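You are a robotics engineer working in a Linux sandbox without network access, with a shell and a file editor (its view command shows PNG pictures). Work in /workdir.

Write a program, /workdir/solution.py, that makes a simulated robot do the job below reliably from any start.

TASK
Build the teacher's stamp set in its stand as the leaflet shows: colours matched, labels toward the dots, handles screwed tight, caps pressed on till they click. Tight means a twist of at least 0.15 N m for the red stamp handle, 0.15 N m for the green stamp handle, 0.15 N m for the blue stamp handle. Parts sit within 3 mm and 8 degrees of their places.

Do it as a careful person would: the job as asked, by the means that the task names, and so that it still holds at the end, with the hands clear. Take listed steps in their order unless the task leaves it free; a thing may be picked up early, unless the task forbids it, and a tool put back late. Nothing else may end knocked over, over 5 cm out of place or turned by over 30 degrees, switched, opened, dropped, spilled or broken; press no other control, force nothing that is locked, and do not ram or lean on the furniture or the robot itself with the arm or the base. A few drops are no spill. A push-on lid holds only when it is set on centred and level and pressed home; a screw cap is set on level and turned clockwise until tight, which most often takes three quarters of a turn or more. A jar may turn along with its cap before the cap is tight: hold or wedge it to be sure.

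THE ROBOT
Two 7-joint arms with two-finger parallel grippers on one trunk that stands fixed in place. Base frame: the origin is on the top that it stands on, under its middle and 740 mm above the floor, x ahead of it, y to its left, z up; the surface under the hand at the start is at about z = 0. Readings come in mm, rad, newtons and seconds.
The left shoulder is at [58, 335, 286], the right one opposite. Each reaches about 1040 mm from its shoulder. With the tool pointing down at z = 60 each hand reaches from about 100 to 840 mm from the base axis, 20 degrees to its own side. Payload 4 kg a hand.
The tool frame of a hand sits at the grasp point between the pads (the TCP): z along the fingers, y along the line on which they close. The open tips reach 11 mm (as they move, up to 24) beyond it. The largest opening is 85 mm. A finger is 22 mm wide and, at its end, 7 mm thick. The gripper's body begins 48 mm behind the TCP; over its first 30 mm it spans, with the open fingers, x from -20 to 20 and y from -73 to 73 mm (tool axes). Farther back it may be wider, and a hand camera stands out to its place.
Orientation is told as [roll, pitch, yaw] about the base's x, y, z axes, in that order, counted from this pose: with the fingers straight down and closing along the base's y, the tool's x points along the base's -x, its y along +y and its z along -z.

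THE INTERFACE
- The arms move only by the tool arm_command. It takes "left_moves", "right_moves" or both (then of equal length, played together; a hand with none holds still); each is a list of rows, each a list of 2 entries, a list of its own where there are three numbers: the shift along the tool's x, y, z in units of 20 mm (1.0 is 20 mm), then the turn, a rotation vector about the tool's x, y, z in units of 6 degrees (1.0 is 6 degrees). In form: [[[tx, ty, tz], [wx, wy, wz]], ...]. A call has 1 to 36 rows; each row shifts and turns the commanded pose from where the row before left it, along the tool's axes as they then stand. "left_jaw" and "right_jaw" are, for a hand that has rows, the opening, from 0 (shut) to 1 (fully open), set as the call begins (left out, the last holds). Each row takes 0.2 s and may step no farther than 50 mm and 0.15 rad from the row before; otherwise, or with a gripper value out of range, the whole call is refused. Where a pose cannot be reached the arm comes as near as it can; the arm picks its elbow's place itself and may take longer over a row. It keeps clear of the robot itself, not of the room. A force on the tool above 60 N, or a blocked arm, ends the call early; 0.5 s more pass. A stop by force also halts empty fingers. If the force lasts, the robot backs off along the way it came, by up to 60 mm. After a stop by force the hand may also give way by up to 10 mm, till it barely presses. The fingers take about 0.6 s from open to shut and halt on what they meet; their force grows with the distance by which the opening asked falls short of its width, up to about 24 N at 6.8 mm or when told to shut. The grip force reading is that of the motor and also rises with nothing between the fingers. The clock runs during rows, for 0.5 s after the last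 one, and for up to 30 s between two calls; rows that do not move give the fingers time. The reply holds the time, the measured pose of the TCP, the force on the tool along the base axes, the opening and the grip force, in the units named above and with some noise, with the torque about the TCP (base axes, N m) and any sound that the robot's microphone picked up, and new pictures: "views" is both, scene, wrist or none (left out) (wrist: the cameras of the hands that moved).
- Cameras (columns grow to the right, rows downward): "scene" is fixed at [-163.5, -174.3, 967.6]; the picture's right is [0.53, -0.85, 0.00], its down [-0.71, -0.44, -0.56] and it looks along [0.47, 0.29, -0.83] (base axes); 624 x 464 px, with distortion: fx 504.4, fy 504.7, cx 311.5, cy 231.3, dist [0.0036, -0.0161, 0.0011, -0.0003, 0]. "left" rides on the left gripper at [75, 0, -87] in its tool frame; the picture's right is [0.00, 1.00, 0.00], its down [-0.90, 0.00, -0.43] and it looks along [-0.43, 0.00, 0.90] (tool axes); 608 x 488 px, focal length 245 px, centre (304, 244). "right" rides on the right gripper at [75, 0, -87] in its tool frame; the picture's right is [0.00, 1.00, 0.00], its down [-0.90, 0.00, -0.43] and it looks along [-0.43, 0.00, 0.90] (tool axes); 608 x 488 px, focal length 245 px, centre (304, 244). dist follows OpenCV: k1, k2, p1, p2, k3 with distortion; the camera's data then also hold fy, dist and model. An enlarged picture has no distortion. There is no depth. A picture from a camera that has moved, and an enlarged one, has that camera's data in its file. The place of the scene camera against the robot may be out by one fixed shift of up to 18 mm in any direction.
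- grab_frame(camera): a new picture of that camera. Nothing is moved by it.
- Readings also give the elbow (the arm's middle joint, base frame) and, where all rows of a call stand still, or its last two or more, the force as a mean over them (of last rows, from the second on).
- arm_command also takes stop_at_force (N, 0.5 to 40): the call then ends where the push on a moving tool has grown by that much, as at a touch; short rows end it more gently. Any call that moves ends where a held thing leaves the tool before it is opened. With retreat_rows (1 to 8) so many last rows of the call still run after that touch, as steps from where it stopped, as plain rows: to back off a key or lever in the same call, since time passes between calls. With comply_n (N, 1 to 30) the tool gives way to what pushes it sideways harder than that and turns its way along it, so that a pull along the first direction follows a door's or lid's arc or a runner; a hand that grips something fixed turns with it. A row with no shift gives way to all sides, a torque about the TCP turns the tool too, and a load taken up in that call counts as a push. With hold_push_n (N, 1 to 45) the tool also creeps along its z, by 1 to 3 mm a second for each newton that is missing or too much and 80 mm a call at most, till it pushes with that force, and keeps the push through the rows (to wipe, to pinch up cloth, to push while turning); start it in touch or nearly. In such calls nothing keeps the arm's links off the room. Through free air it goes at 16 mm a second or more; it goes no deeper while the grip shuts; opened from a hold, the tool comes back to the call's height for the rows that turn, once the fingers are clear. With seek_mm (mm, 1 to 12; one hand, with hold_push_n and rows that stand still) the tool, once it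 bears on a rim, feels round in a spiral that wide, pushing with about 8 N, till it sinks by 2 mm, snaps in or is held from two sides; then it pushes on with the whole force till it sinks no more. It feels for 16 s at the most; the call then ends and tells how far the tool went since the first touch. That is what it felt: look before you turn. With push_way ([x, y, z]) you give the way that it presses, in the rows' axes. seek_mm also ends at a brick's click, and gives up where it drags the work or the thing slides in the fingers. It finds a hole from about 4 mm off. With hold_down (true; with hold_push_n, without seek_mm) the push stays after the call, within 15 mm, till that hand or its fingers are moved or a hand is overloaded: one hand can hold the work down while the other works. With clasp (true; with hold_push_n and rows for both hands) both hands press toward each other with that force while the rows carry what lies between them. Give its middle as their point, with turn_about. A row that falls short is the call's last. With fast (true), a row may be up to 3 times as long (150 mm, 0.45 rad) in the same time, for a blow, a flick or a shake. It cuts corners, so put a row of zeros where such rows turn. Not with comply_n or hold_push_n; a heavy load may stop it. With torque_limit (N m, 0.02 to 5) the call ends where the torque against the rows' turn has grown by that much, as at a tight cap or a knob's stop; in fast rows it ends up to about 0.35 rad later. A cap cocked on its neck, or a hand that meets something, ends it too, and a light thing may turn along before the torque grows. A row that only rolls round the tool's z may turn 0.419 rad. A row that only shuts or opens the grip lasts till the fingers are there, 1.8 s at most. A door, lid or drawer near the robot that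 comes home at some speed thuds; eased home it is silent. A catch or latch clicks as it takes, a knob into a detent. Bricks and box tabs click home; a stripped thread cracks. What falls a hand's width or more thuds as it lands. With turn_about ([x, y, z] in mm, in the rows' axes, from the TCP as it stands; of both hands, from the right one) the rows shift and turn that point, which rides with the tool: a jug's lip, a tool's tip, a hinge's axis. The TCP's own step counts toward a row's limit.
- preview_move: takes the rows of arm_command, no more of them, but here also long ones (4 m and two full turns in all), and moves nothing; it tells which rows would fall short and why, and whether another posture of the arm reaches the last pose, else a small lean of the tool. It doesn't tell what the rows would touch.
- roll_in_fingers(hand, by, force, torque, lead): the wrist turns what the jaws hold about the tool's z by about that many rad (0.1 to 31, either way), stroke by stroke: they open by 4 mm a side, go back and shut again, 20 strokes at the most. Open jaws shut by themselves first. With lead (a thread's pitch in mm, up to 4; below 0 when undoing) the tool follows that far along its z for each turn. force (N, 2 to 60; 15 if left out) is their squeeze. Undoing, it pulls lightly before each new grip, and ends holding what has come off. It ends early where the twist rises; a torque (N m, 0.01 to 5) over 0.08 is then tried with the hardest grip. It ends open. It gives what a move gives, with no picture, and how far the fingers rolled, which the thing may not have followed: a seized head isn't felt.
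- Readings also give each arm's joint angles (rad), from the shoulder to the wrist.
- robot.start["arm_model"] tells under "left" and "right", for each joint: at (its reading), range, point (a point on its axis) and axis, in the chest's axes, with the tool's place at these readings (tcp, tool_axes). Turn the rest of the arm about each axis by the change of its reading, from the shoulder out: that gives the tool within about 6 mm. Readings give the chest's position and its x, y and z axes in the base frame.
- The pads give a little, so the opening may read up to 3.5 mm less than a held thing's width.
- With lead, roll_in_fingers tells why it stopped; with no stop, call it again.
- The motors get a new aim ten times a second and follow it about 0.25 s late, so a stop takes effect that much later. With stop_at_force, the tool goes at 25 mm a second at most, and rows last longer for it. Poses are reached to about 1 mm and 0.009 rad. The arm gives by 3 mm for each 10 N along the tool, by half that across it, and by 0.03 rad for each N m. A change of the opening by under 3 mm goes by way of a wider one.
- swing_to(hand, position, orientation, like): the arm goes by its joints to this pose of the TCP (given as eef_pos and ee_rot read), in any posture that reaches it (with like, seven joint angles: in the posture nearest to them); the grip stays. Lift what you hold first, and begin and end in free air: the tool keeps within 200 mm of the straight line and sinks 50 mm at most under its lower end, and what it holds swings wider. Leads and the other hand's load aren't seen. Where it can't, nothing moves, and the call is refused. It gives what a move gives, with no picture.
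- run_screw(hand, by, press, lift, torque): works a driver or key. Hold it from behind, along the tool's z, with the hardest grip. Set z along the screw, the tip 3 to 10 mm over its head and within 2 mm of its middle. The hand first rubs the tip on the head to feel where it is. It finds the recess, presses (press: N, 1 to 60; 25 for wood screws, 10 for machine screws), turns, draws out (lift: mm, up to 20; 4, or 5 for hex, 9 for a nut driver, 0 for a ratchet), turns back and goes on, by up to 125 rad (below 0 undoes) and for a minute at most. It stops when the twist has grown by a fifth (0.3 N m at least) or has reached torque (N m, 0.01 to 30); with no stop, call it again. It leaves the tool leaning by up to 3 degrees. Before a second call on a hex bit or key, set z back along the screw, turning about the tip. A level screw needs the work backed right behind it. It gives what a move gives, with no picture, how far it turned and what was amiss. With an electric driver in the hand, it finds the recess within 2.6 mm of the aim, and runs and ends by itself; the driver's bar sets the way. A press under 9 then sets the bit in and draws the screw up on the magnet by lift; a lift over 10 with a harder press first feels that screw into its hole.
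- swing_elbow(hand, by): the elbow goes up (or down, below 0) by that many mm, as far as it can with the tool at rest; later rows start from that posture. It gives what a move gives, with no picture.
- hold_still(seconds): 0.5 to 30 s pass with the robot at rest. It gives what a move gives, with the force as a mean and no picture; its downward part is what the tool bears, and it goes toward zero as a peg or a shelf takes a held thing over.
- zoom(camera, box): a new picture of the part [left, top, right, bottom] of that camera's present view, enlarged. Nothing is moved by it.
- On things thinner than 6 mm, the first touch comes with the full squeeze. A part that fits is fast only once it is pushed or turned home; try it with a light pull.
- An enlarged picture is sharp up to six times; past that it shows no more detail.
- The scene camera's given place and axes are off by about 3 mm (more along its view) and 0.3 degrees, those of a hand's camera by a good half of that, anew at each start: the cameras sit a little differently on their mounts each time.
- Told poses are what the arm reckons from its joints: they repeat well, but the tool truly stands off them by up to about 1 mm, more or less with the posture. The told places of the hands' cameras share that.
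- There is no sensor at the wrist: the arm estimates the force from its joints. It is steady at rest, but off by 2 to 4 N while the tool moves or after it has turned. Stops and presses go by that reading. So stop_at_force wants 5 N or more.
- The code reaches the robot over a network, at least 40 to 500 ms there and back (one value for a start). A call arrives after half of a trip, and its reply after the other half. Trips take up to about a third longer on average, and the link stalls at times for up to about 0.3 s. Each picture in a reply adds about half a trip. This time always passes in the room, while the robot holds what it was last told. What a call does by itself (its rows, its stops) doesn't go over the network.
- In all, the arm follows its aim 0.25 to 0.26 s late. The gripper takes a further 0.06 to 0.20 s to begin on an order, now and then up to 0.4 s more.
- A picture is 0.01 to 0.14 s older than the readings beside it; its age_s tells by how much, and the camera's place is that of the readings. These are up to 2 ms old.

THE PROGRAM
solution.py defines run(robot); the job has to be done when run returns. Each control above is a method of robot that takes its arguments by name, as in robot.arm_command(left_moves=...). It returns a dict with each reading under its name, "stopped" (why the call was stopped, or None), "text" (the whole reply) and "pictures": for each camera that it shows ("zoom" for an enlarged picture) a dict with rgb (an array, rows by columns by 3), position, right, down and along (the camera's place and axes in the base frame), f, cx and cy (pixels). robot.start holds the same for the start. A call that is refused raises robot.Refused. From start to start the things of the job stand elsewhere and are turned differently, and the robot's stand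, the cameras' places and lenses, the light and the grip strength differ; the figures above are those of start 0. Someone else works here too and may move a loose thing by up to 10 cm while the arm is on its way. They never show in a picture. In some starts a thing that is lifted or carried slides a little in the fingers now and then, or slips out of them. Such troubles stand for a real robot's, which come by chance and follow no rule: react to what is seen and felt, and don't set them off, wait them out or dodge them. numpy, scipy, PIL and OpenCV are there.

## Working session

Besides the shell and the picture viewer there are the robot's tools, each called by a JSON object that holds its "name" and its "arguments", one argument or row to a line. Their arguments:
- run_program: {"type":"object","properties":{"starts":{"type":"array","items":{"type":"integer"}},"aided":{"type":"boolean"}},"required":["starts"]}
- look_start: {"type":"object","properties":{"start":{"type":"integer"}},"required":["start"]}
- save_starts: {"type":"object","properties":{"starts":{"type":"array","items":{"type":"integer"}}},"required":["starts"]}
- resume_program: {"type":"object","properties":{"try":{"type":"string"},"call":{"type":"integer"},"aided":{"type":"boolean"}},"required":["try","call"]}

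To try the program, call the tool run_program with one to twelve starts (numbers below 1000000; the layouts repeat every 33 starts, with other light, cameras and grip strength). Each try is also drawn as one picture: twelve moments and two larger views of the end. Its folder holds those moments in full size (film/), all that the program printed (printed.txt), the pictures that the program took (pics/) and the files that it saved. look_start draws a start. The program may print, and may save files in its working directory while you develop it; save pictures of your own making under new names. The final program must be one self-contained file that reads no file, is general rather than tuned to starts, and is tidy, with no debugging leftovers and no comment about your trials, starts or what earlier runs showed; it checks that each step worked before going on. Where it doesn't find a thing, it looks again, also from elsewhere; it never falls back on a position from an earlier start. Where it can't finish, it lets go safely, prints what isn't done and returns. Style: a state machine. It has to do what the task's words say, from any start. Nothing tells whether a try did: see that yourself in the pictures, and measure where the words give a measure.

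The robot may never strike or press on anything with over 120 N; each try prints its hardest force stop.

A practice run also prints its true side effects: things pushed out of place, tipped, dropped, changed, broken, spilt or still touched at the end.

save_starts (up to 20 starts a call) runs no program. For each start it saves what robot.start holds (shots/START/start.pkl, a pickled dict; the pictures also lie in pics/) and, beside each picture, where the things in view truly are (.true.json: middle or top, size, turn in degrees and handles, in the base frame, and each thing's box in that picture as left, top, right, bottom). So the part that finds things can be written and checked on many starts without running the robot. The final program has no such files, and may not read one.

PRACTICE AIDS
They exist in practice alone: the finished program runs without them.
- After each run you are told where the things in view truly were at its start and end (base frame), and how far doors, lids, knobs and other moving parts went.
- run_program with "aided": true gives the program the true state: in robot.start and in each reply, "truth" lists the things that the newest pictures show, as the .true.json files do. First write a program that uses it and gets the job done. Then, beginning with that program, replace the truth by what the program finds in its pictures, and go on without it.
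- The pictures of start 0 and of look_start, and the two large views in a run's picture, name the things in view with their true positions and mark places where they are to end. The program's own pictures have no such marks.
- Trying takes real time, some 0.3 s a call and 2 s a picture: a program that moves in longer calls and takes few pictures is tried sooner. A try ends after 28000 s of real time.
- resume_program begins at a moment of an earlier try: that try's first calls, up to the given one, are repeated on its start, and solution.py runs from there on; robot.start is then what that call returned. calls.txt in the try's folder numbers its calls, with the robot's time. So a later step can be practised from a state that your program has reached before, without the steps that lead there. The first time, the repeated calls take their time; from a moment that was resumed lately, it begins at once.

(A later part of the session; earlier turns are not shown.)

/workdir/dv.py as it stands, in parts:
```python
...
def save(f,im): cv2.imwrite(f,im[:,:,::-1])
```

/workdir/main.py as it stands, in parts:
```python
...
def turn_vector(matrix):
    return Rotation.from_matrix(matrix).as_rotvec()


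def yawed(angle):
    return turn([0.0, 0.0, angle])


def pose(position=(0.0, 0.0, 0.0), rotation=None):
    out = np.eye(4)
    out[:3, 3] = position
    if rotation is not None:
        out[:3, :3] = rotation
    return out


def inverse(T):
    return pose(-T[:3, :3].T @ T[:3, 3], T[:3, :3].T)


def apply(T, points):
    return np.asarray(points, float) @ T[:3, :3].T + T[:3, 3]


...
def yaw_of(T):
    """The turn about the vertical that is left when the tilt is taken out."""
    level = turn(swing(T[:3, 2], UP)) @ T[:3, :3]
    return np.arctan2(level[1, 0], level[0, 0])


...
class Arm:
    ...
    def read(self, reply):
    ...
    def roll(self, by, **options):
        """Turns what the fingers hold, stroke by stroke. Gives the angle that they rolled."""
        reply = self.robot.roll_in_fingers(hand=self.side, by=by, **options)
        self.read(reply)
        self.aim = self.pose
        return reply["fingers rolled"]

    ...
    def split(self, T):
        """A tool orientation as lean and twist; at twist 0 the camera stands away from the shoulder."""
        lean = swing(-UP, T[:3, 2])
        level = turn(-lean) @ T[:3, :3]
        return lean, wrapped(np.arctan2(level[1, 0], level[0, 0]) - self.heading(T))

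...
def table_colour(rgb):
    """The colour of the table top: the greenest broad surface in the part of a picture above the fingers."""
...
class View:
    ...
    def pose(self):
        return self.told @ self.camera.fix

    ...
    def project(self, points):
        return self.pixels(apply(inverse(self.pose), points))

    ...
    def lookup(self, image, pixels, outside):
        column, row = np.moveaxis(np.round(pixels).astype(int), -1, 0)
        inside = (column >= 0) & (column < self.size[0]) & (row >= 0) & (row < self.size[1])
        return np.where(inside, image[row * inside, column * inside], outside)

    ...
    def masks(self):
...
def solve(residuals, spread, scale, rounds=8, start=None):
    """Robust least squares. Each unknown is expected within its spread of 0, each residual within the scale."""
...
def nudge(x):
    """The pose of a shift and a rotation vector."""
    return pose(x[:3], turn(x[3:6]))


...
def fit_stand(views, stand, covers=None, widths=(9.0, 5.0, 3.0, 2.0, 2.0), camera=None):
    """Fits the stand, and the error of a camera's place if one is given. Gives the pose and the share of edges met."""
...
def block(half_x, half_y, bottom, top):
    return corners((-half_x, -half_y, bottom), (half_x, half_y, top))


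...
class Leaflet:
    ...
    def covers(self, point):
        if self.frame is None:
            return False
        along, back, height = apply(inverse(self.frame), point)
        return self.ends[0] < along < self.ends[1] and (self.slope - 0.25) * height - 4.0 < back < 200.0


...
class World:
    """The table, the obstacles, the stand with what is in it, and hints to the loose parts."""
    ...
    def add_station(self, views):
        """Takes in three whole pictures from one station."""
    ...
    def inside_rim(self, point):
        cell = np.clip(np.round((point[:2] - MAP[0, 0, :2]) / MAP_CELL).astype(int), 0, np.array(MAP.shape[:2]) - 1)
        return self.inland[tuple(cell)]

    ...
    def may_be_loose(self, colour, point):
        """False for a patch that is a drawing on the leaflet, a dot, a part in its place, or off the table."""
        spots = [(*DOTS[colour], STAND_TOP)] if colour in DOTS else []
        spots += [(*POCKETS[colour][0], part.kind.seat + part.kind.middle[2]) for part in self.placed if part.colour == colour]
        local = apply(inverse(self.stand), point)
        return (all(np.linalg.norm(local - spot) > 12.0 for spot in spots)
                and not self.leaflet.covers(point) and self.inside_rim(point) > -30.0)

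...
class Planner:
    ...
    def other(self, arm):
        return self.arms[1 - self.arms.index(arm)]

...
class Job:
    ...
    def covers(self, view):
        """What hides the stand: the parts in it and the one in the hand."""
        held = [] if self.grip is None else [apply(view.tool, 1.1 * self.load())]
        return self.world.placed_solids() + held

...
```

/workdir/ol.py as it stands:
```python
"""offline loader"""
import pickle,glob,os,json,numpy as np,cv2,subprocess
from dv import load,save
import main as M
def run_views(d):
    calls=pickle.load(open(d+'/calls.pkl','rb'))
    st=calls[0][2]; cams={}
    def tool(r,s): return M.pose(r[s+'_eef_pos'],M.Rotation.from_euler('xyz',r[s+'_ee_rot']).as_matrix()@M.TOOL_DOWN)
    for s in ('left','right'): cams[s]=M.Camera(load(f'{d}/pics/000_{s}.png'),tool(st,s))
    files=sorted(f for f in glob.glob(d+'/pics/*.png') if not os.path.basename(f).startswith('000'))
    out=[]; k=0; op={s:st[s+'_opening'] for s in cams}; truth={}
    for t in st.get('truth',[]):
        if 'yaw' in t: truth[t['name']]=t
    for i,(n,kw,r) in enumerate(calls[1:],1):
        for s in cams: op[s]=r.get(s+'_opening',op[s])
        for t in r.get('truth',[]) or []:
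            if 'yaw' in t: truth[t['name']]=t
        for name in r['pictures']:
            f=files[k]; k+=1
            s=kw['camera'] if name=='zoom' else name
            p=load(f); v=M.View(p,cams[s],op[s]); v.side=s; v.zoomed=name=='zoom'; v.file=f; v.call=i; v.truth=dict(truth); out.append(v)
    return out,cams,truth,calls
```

```bash
cd /workdir && ls runs/010_start0/pics | wc -l && ls runs/010_start0/pics | head -12 && cat dv.py mont.py && python3 - <<'E'
from ol import *
V,cams,truth,calls=run_views('runs/010_start0')
print(len(V)); print([(v.call,v.side[0],v.zoomed,int(v.f)) for v in V if v.call in (73,75,77,83,89,94,175,236,293,298,331,570,575)])
E
```

```text
576
000_left.json
000_left.png
000_right.json
000_right.png
000_scene.json
000_scene.png
012_left.json
012_left.png
014_left.json
014_left.png
017_left.json
017_left.png
import json,glob,numpy as np,cv2
def load(f):
    d=json.load(open(f[:-4]+'.json'))
    for k in ('position','right','down','along'): d[k]=np.array(d[k])
    d['rgb']=cv2.imread(f)[:,:,::-1].copy()
    return d
def proj(d,P):
    q=np.asarray(P,float)-d['position']; z=q@d['along']
    return np.stack([d['cx']+d['f']*(q@d['right'])/z,d['cy']+d['f']*(q@d['down'])/z],-1)
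def rect(d,O,ex,ey,half,res):
    g=np.arange(-half,half+1e-9,res); X,Y=np.meshgrid(g,-g)
    P=np.array(O)+X[...,None]*np.array(ex)+Y[...,None]*np.array(ey)
    uv=proj(d,P).astype(np.float32)
    return cv2.remap(d['rgb'],uv[...,0],uv[...,1],cv2.INTER_CUBIC)
def grid(im,half,res,step):
    im=im.copy()
    for g in np.arange(-int(half/step)*step,half+1e-9,step):
        k=int(round((g+half)/res)); o=im.copy()
        cv2.line(o,(k,0),(k,im.shape[0]),(255,255,0),1);cv2.line(o,(0,k),(im.shape[1],k),(255,255,0),1)
        im=cv2.addWeighted(im,.7,o,.3,0)
        cv2.putText(im,f'{g:g}',(k+1,10),0,.35,(255,255,255));cv2.putText(im,f'{-g:g}',(0,k-1),0,.35,(255,255,255))
    return im
def save(f,im): cv2.imwrite(f,im[:,:,::-1])
import sys
from PIL import Image
def mont(files,out,cols=3,scale=1.0):
    ims=[Image.open(f).convert('RGB') for f in files]
    w=int(max(i.width for i in ims)*scale); h=int(max(i.height for i in ims)*scale)
    rows=(len(ims)+cols-1)//cols
    M=Image.new('RGB',(w*cols,h*rows))
    for k,i in enumerate(ims):
        M.paste(i.resize((int(i.width*scale),int(i.height*scale)),Image.LANCZOS),((k%cols)*w,(k//cols)*h))
    M.save(out)
if __name__=='__main__':
    mont(sys.argv[4:],sys.argv[1],int(sys.argv[2]),float(sys.argv[3]))
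285
[(73, 'l', True, 491), (75, 'l', True, 550), (77, 'l', True, 550), (83, 'r', True, 948), (89, 'r', True, 737), (94, 'r', True, 732), (175, 'r', True, 737), (236, 'r', True, 728), (293, 'r', True, 702), (298, 'r', True, 702), (331, 'l', True, 719), (570, 'l', True, 726), (575, 'l', True, 685)]
```

```bash
cd /workdir && python3 - <<'E'
from ol import *
V,cams,truth,calls=run_views('runs/010_start0')
for c in cams.values():
    c.tables+= [M.table_colour(v.rgb) for v in V if v.camera is c and not v.zoomed and v.call<42]
byc={v.call:v for v in V}
ims=[]
for c,col in ((75,'blue'),(83,'blue'),(89,'blue'),(94,'blue'),(293,'blue'),(298,'blue'),(331,'green'),(570,'blue'),(575,'blue')):
    v=byc[c]; im=v.rgb.copy()
    cs=cv2.findContours(v.masks[col].astype(np.uint8),cv2.RETR_LIST,cv2.CHAIN_APPROX_NONE)[0]
    cv2.drawContours(im,cs,-1,(255,255,0),1)
    ims.append(cv2.resize(im,None,fx=.75,fy=.75,interpolation=cv2.INTER_AREA))
save('v/a.png',np.vstack([np.hstack(ims[i:i+3]) for i in (0,3,6)]))
E
```

```text
(no output)
```

View /workdir/v/a.png

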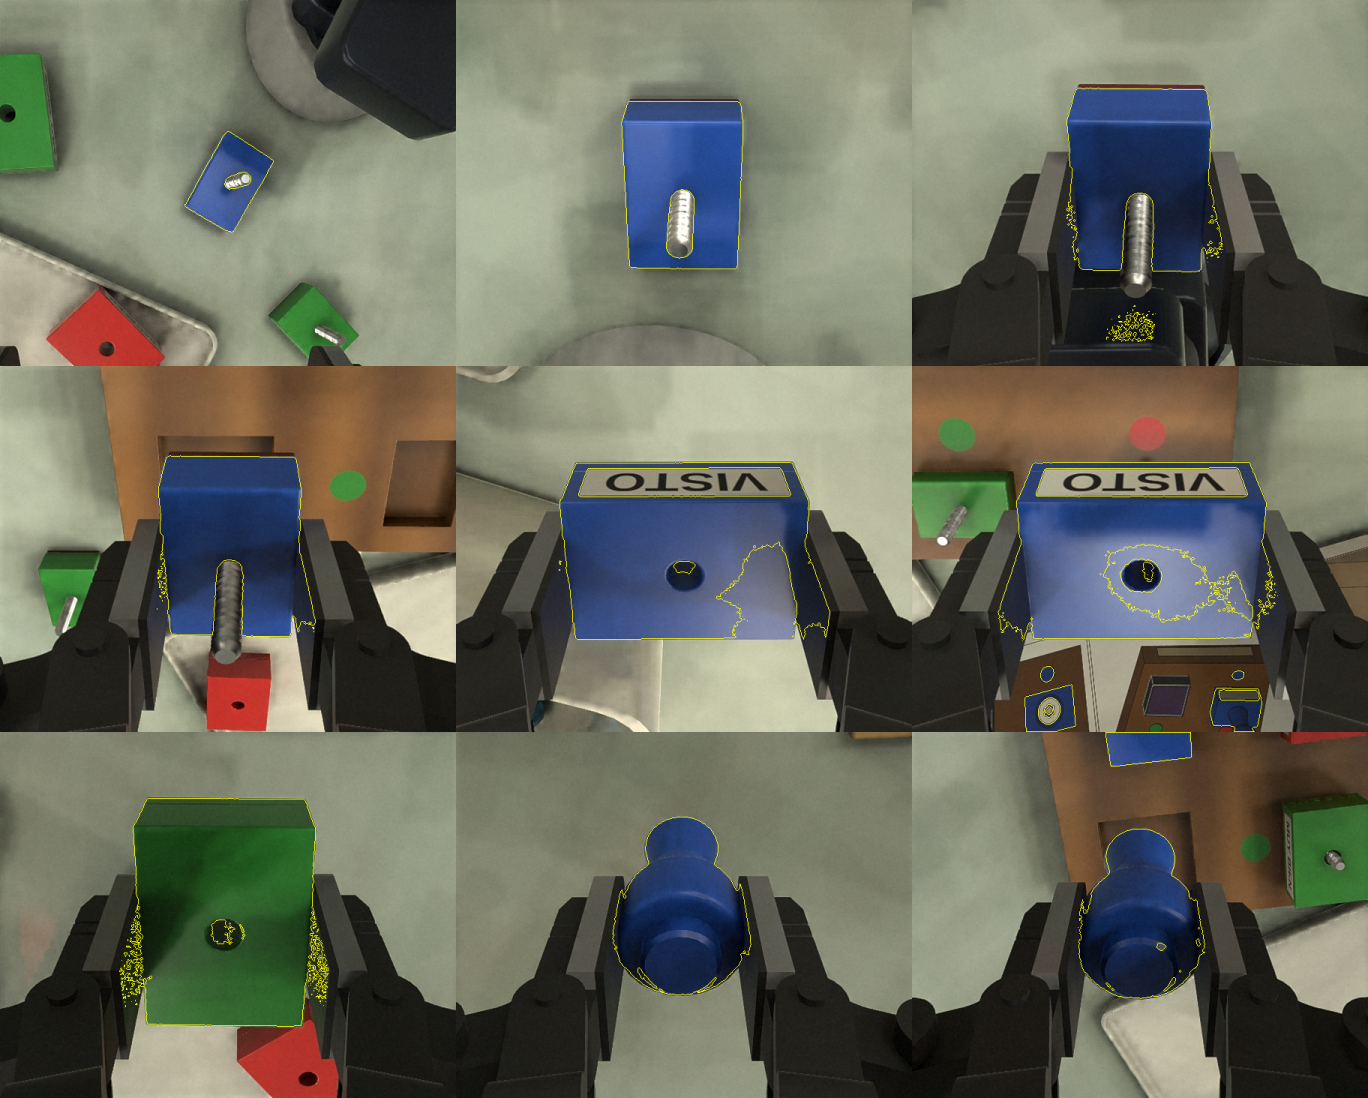

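```bash
cd /workdir && ls runs/ && for d in runs/004* runs/005* runs/006* runs/007*; do echo $d $(ls $d/pics/*zoom*.png 2>/dev/null | wc -l); done; python3 - <<'E'
import glob
from PIL import Image, ImageDraw
fs=sorted(glob.glob('runs/00[457]*/pics/*zoom*.png'))
print(len(fs))
W,H=200,160
M=Image.new('RGB',(W*7,H*((len(fs)+6)//7)))
for k,f in enumerate(fs):
    i=Image.open(f).convert('RGB').resize((W,H)); ImageDraw.Draw(i).text((2,2),f[5:8]+'/'+f.split('/')[-1][:3],fill=(255,255,0)); M.paste(i,((k%7)*W,(k//7)*H))
M.save('v/a.png')
E
```

```text
003_start5
004_start5
005_start5
006_start5
007_start5
008_start5
009_start0
009_start1
009_start20
009_start30
009_start5
009_start9
010_start0
010_start4
runs/004_start5 14
runs/005_start5 12
runs/006_start5 9
runs/007_start5 4
30
```

View /workdir/v/a.png

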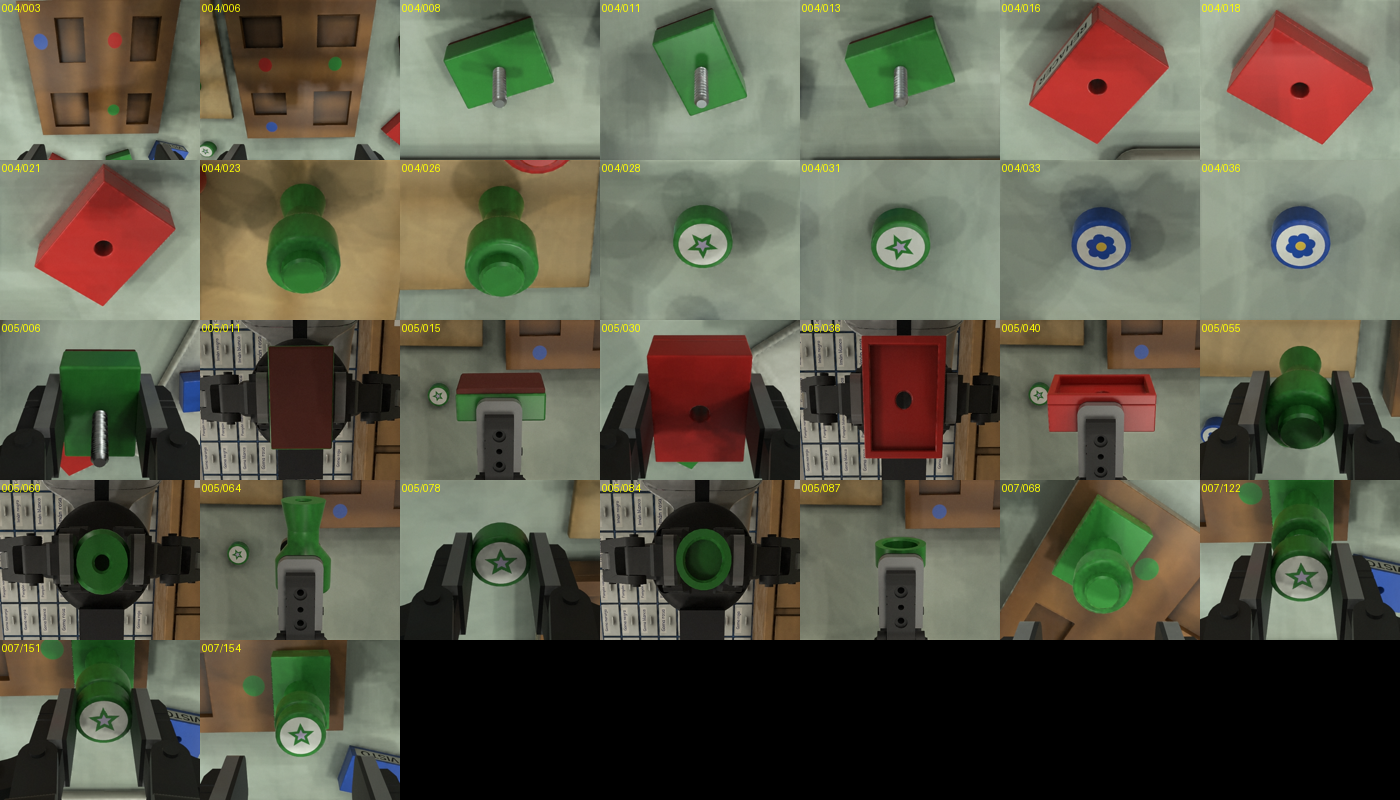

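```bash
cd /workdir
cat > tr2.py <<'E'
import numpy as np, cv2
import main as M
from main import *

def outline_spots(view, solids, pitch):
    """Spots along the outline that convex solids make together in a picture, and the way out at each."""
    flats = [view.project(solid).astype(np.float32) for solid in solids]
    hulls = [cv2.convexHull(flat, returnPoints=False).ravel() for flat in flats]
    spots, outs = [], []
    for solid, flat, hull in zip(solids, flats, hulls):
        loop = np.append(hull, hull[0])
        steps = np.diff(flat[loop], axis=0)
        lengths = np.linalg.norm(steps, axis=1)
        side, share = np.divmod(np.interp(np.arange(pitch / 2, lengths.sum(), pitch), np.append(0, lengths.cumsum()), np.arange(len(loop))), 1.0)
        side = np.minimum(side.astype(int), len(hull) - 1)
        points = solid[loop[side]] + share[:, None] * (solid[loop[side + 1]] - solid[loop[side]])
        out = steps[side] @ [[0, -1], [1, 0]] / lengths[side, None]
        beyond = view.project(points) + 0.5 * out
        free = [all(other is flat or cv2.pointPolygonTest(other[ring], tuple(pixel), False) < 0 for other, ring in zip(flats, hulls)) for pixel in beyond]
        spots.append(points[free]); outs.append(out[free])
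    return np.vstack(spots), np.vstack(outs)

def seek_outline(view, solids, mask, sign, hidden, width):
    per_mm = view.f / apply(inverse(view.pose), solids[0])[:, 2].mean()
    spots, outs = outline_spots(view, solids, 1.5 * per_mm)
    half = int(width * per_mm) + 3
    offsets = np.arange(-half, half + 1)
    pixels = (view.project(spots)[:, None] + sign * offsets[:, None] * outs[:, None]).astype(np.float32)
    free = ~view.lookup(hidden, pixels, True).any(axis=1)
    if not free.any():
        return spots[free], outs[free], np.zeros((0, 2)), 0
    spots, outs, pixels = spots[free], outs[free], pixels[free]
    profiles = cv2.remap(view.colours, pixels[..., 0], pixels[..., 1], cv2.INTER_CUBIC)
    change = np.linalg.norm(np.gradient(profiles, axis=1), axis=2) / np.sqrt(ndimage.uniform_filter1d(profiles.mean(axis=2), 5, axis=1) + 0.1)
    painted = view.lookup(mask, pixels, False)
    score = change[:, 3:-3] * (0.1 + painted[:, :-6]) * (1.3 - painted[:, 6:]) * np.exp(-0.5 * (offsets[3:-3] / (1.2 * width * per_mm)) ** 2)
    peak = 3 + score.argmax(axis=1)
    index = np.arange(len(peak))
    peak += change[index[:, None], peak[:, None] + [-1, 0, 1]].argmax(axis=1) - 1
    before, top, after = (change[index, peak + k] for k in (-1, 0, 1))
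    found = (score.max(axis=1) > 0.02) & (top >= before) & (top >= after)
    exact = offsets[peak] + 0.5 * (after - before) / np.maximum(2 * top - before - after, 1e-6)
    return spots[found], outs[found] / per_mm, (view.project(spots) + sign * exact[:, None] * outs)[found], len(spots)
E
python3 - <<'E'
from ol import *
from tr2 import *
V,cams,truth,calls=run_views('runs/010_start0')
for c in cams.values():
    c.tables+= [M.table_colour(v.rgb) for v in V if v.camera is c and not v.zoomed and v.call<42]
byc={v.call:v for v in V}
print([ (v.call,v.side[0]) for v in V if not v.zoomed and v.call<71])
print([(t['name'],t['size']) for t in truth.values()])
E
```

```text
[(10, 'l'), (12, 'l'), (14, 'l'), (17, 'l'), (19, 'l'), (21, 'l'), (26, 'r'), (28, 'r'), (30, 'r'), (33, 'r'), (35, 'r'), (37, 'r'), (46, 'r'), (49, 'r'), (52, 'r'), (55, 'r'), (61, 'l'), (64, 'l'), (67, 'l'), (70, 'l')]
[('stamp stand', [160.0, 170.0, 30.0]), ('red stamp die', [44.0, 30.0, 41.0]), ('red stamp mount', [52.0, 38.0, 19.0]), ('green stamp die', [44.0, 30.0, 41.0]), ('green stamp mount', [52.0, 38.0, 19.0]), ('blue stamp die', [44.0, 30.0, 41.0]), ('blue stamp mount', [52.0, 38.0, 19.0]), ('small ink pad', [48.0, 48.0, 22.0]), ('red stamp handle', [29.0, 29.0, 52.0]), ('red picture cap', [26.0, 26.0, 12.0]), ('green stamp handle', [29.0, 29.0, 52.0]), ('green picture cap', [26.0, 26.0, 12.0]), ('blue stamp handle', [29.0, 29.0, 52.0]), ('blue picture cap', [26.0, 26.0, 12.0]), ('stamp set leaflet', [420.0, 193.0, 265.0]), ('die tray', [250.0, 170.0, 12.0]), ('handle board', [200.0, 190.0, 20.0]), ('shirt tub', [215.0, 275.0, 90.0])]
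```

```bash
cd /workdir && cat > ev.py <<'E'
from ol import *
from tr2 import *
import re
def loadrun(d):
    V,cams,truth,calls=run_views(d)
    for c in cams.values():
        c.tables+= [M.table_colour(v.rgb) for v in V if v.camera is c and not v.zoomed and v.call<42]
    t=V[12].truth['stamp stand']; stand=pose([*t['centre'][:2],0],yawed(np.radians(t['yaw'])))
    for s,c in cams.items():
        vs=[v for v in V if v.camera is c and not v.zoomed and 42<v.call<71]
        st,q=fit_stand(vs,stand,widths=(9,6,4,3,2,1.5),camera=c)
        print(s,len(vs),np.round(st[:2,3],1),round(np.degrees(yaw_of(st)),1),t['centre'],round(q,2),np.round(c.fix[:3,3],2),np.round(np.degrees(turn_vector(c.fix[:3,:3])),2))
    return V,cams,truth,calls
def tpose(v,name):
    t=v.truth[name]; return pose([*t['centre'][:2],t['foot_top_z'][0]],yawed(np.radians(t['yaw']))),t
def fitdims(views,T,model,d0,dspread,spread,colour,widths=(4,2,1,.7)):
    x=np.zeros(6+len(d0))
    def cur(x): return T@nudge(x[:6]), model(np.array(d0)+x[6:])
    for w in widths:
        P,feats=cur(x); E=[]
        for v in views:
            for k,(solids,mask,sign) in enumerate(feats):
                sp,out,px,n=seek_outline(v,[apply(P,s) for s in solids],v.masks[mask or colour],sign,np.zeros(v.rgb.shape[:2],bool),w)
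                E.append((v,k,out,px,n,sp))
        def res(x):
            P,feats=cur(x); r=[]
            for v,k,out,px,n,sp in E:
                if not len(px): continue
                best=np.full(len(px),np.inf)
                for s in feats[k][0]:
                    f=v.project(apply(P,s)); h=f[cv2.convexHull(f.astype(np.float32),returnPoints=False).ravel()]
                    e=np.roll(h,-1,0)-h; nn=e@[[0,-1],[1,0]]; nn/=np.linalg.norm(nn,axis=1)[:,None]
                    best=np.minimum(best,((px[:,None]-h)*nn).sum(2).max(1))
                r.append(best*np.linalg.norm(out,axis=1))
            return np.concatenate(r)
        x=solve(res,list(spread)+list(dspread),0.15*w,start=x)
    r=res(x); return cur(x)[0],np.array(d0)+x[6:],np.median(np.abs(r)),np.sum(np.abs(r)<.3)/sum(e[4] for e in E)
E
python3 - <<'E'
from ev import *
for d in ('runs/010_start0','runs/010_start4'):
    V,cams,truth,calls=loadrun(d); byc={v.call:v for v in V}
    log=open(d+'/log.txt').read().splitlines(); part=None;k=0
    for l in log:
        m=re.match(r'\[(\d+) \S+ \S+\] (\w+) (\w+) (\w+)',l)
        if m: state,col,kind=m.group(2,3,4)
        m=re.match(r'\[(\d+) \S+ \S+\]\s+follow',l)
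        if m and kind=='die' and state in('pick','check_grip') and k<14:
            v=byc[int(m.group(1))]; T,t=tpose(v,f'{col} stamp die')
            if t['tilt']>0: continue
            k+=1
            P,dm,r,q=fitdims([v],T,lambda d:[([block(22,15,d[0],17)],None,1)],[3.],[3.],[3,3,3,.002,.002,.05],col)
            print(v.call,v.side,state,col,np.round(P[:3,3]-T[:3,3],1),np.round(dm,2),round(r,3),round(q,2))
E
```

```text
left 4 [310.4 146.3] -110.0 [311.0, 146.0, 15.0] 0.79 [-0.51  0.6  -2.02] [0.03 0.21 0.15]
right 4 [310.3 146.8] -109.7 [311.0, 146.0, 15.0] 0.81 [-0.74  0.05 -0.16] [ 0.3   0.11 -0.01]
83 right pick blue [-1.1  0.6 -1.7] [3.48] 0.025 0.99
89 right check_grip blue [-2.4  0.9 -1.5] [2.97] 0.043 0.85
169 right pick green [-0.9 -0.4 -1.3] [2.79] 0.034 0.89
175 right check_grip green [-1.4 -1.  -2. ] [2.9] 0.064 0.84
230 right pick red [-1.   0.8 -0.4] [16.75] 0.062 0.98
236 right check_grip red [-0.9 -0.9 -1.4] [1.46] 0.043 0.86
255 right pick red [-0.5  0.2 -0.8] [3.77] 0.043 0.93
261 right check_grip red [ 0.1 -0.5 -1.5] [1.76] 0.126 0.59
left 4 [322.5 210.7] 8.7 [323.0, 211.0, 15.0] 0.75 [ 2.16 -1.13  2.49] [-0.11 -0.15 -0.02]
right 4 [322.2 210.7] 8.9 [323.0, 211.0, 15.0] 0.67 [-1.52 -1.16 -0.8 ] [ 0.1  -0.08 -0.09]
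80 left pick blue [-0.1  0.6 -1.9] [3.92] 0.024 0.9Traceback (most recent call last):
  File "<stdin>", line 13, in <module>
  File "/workdir/ev.py", line 36, in fitdims
    x=solve(res,list(spread)+list(dspread),0.15*w,start=x)
  File "/workdir/main.py", line 466, in solve
    miss = residuals(x * spread) / scale
           ~~~~~~~~~^^^^^^^^^^^^
  File "/workdir/ev.py", line 35, in res
    return np.concatenate(r)
           ~~~~~~~~~~~~~~^^^
ValueError: need at least one array to concatenate
```

```bash
cd /workdir && python3 - <<'E'
from ev import *
import time
V,cams,truth,calls=loadrun('runs/010_start0')
W=World()
S=[v for v in V if v.call<42]
for i in range(0,len(S),3):
    t=time.time(); W.add_station(S[i:i+3]); print(S[i].side,np.round(S[i].pose[:3,3]),round(time.time()-t,1))
t=V[12].truth['stamp stand']; W.stand=pose([*t['centre'][:2],0],yawed(np.radians(t['yaw'])))
for h in W.hints:
    if h.colour=='blue': print(np.round(h.point),np.round(h.areas),W.may_be_loose(h.colour,h.point),W.leaflet.covers(h.point),W.inside_rim(h.point))
save('v/a.png',np.vstack([np.hstack([S[0].rgb,S[3].rgb]),np.hstack([S[6].rgb,S[9].rgb])]))
print(calls[99][2]['text'][:900])
E
```

```text
left 4 [310.4 146.3] -110.0 [311.0, 146.0, 15.0] 0.79 [-0.51  0.6  -2.02] [0.03 0.21 0.15]
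right 4 [310.3 146.8] -109.7 [311.0, 146.0, 15.0] 0.81 [-0.74  0.05 -0.16] [ 0.3   0.11 -0.01]
left [440. 303. 435.] 1.7
left [310.  42. 435.] 1.2
right [ 441. -302.  433.] 1.5
right [309. -41. 433.] 1.7
[515. 359. 115.] [38.] False True 192.0
[478. 367.  48.] [33. 46.] False True 224.0
[214. 336.   8.] [259. 330.] True False 299.866637023861
[263. 208.  27.] [154. 169. 141.] False False 416.0
[489. 170.  74.] [195. 282.] False True 202.54382241875462
[477.  71.  48.] [163. 120. 420.] False True 205.67936211491906
[741.   3.  12.] [350.] False False -68.35202996254024
[1035. -238.   12.] [952.] False False -368.0869462504749
[ 495. -159.    3.] [1748. 1852. 2112.] True False 176.0
[103. -17.   8.] [1437. 1405.] True False 256.0
[-339. -375.   12.] [37.] False False -56.0
clock: 170.2
left_eef_pos: [300.4, 570.4, 398.7]
left_ee_rot: [-0.003, 0.002, -0.786]
left_contact_force: [-0.7, 0.0, -0.2]
left_mean force: [0.21, 0.13, -0.45]
left_moment: [-0.1, -0.34, 0.0]
left_opening: 85.1
left_grasp_force: 0.0
left_joint angles: [-0.827, 0.065, -0.044, 1.499, 0.005, 1.581, -1.573]
left_elbow: [73.8, 353.0, 706.1]
right_eef_pos: [302.3, 188.7, 55.1]
right_ee_rot: [-0.023, -0.094, -1.932]
right_contact_force: [-1.0, 1.6, 5.4]
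right_mean force: [-2.09, -0.77, 6.74]
right_moment: [-0.08, -0.67, -0.04]
right_opening: 30.1
right_grasp_force: 23.7
right_joint angles: [0.965, 0.967, -0.33, 1.204, 0.281, 1.11, -0.101]
right_elbow: [261.1, -49.1, 526.1]
right joints allow a turn about the tool's z of: [3.665, -3.491]
the right tool went since the first touch: [7.3, -9.7, -3.4]
chest position: [0.0, 0.2, 285.8]
chest axes: [[1.0, 0.0, 0.0001], [0.0, 1.0, 0.0], [-0.0001, 0.0,
```

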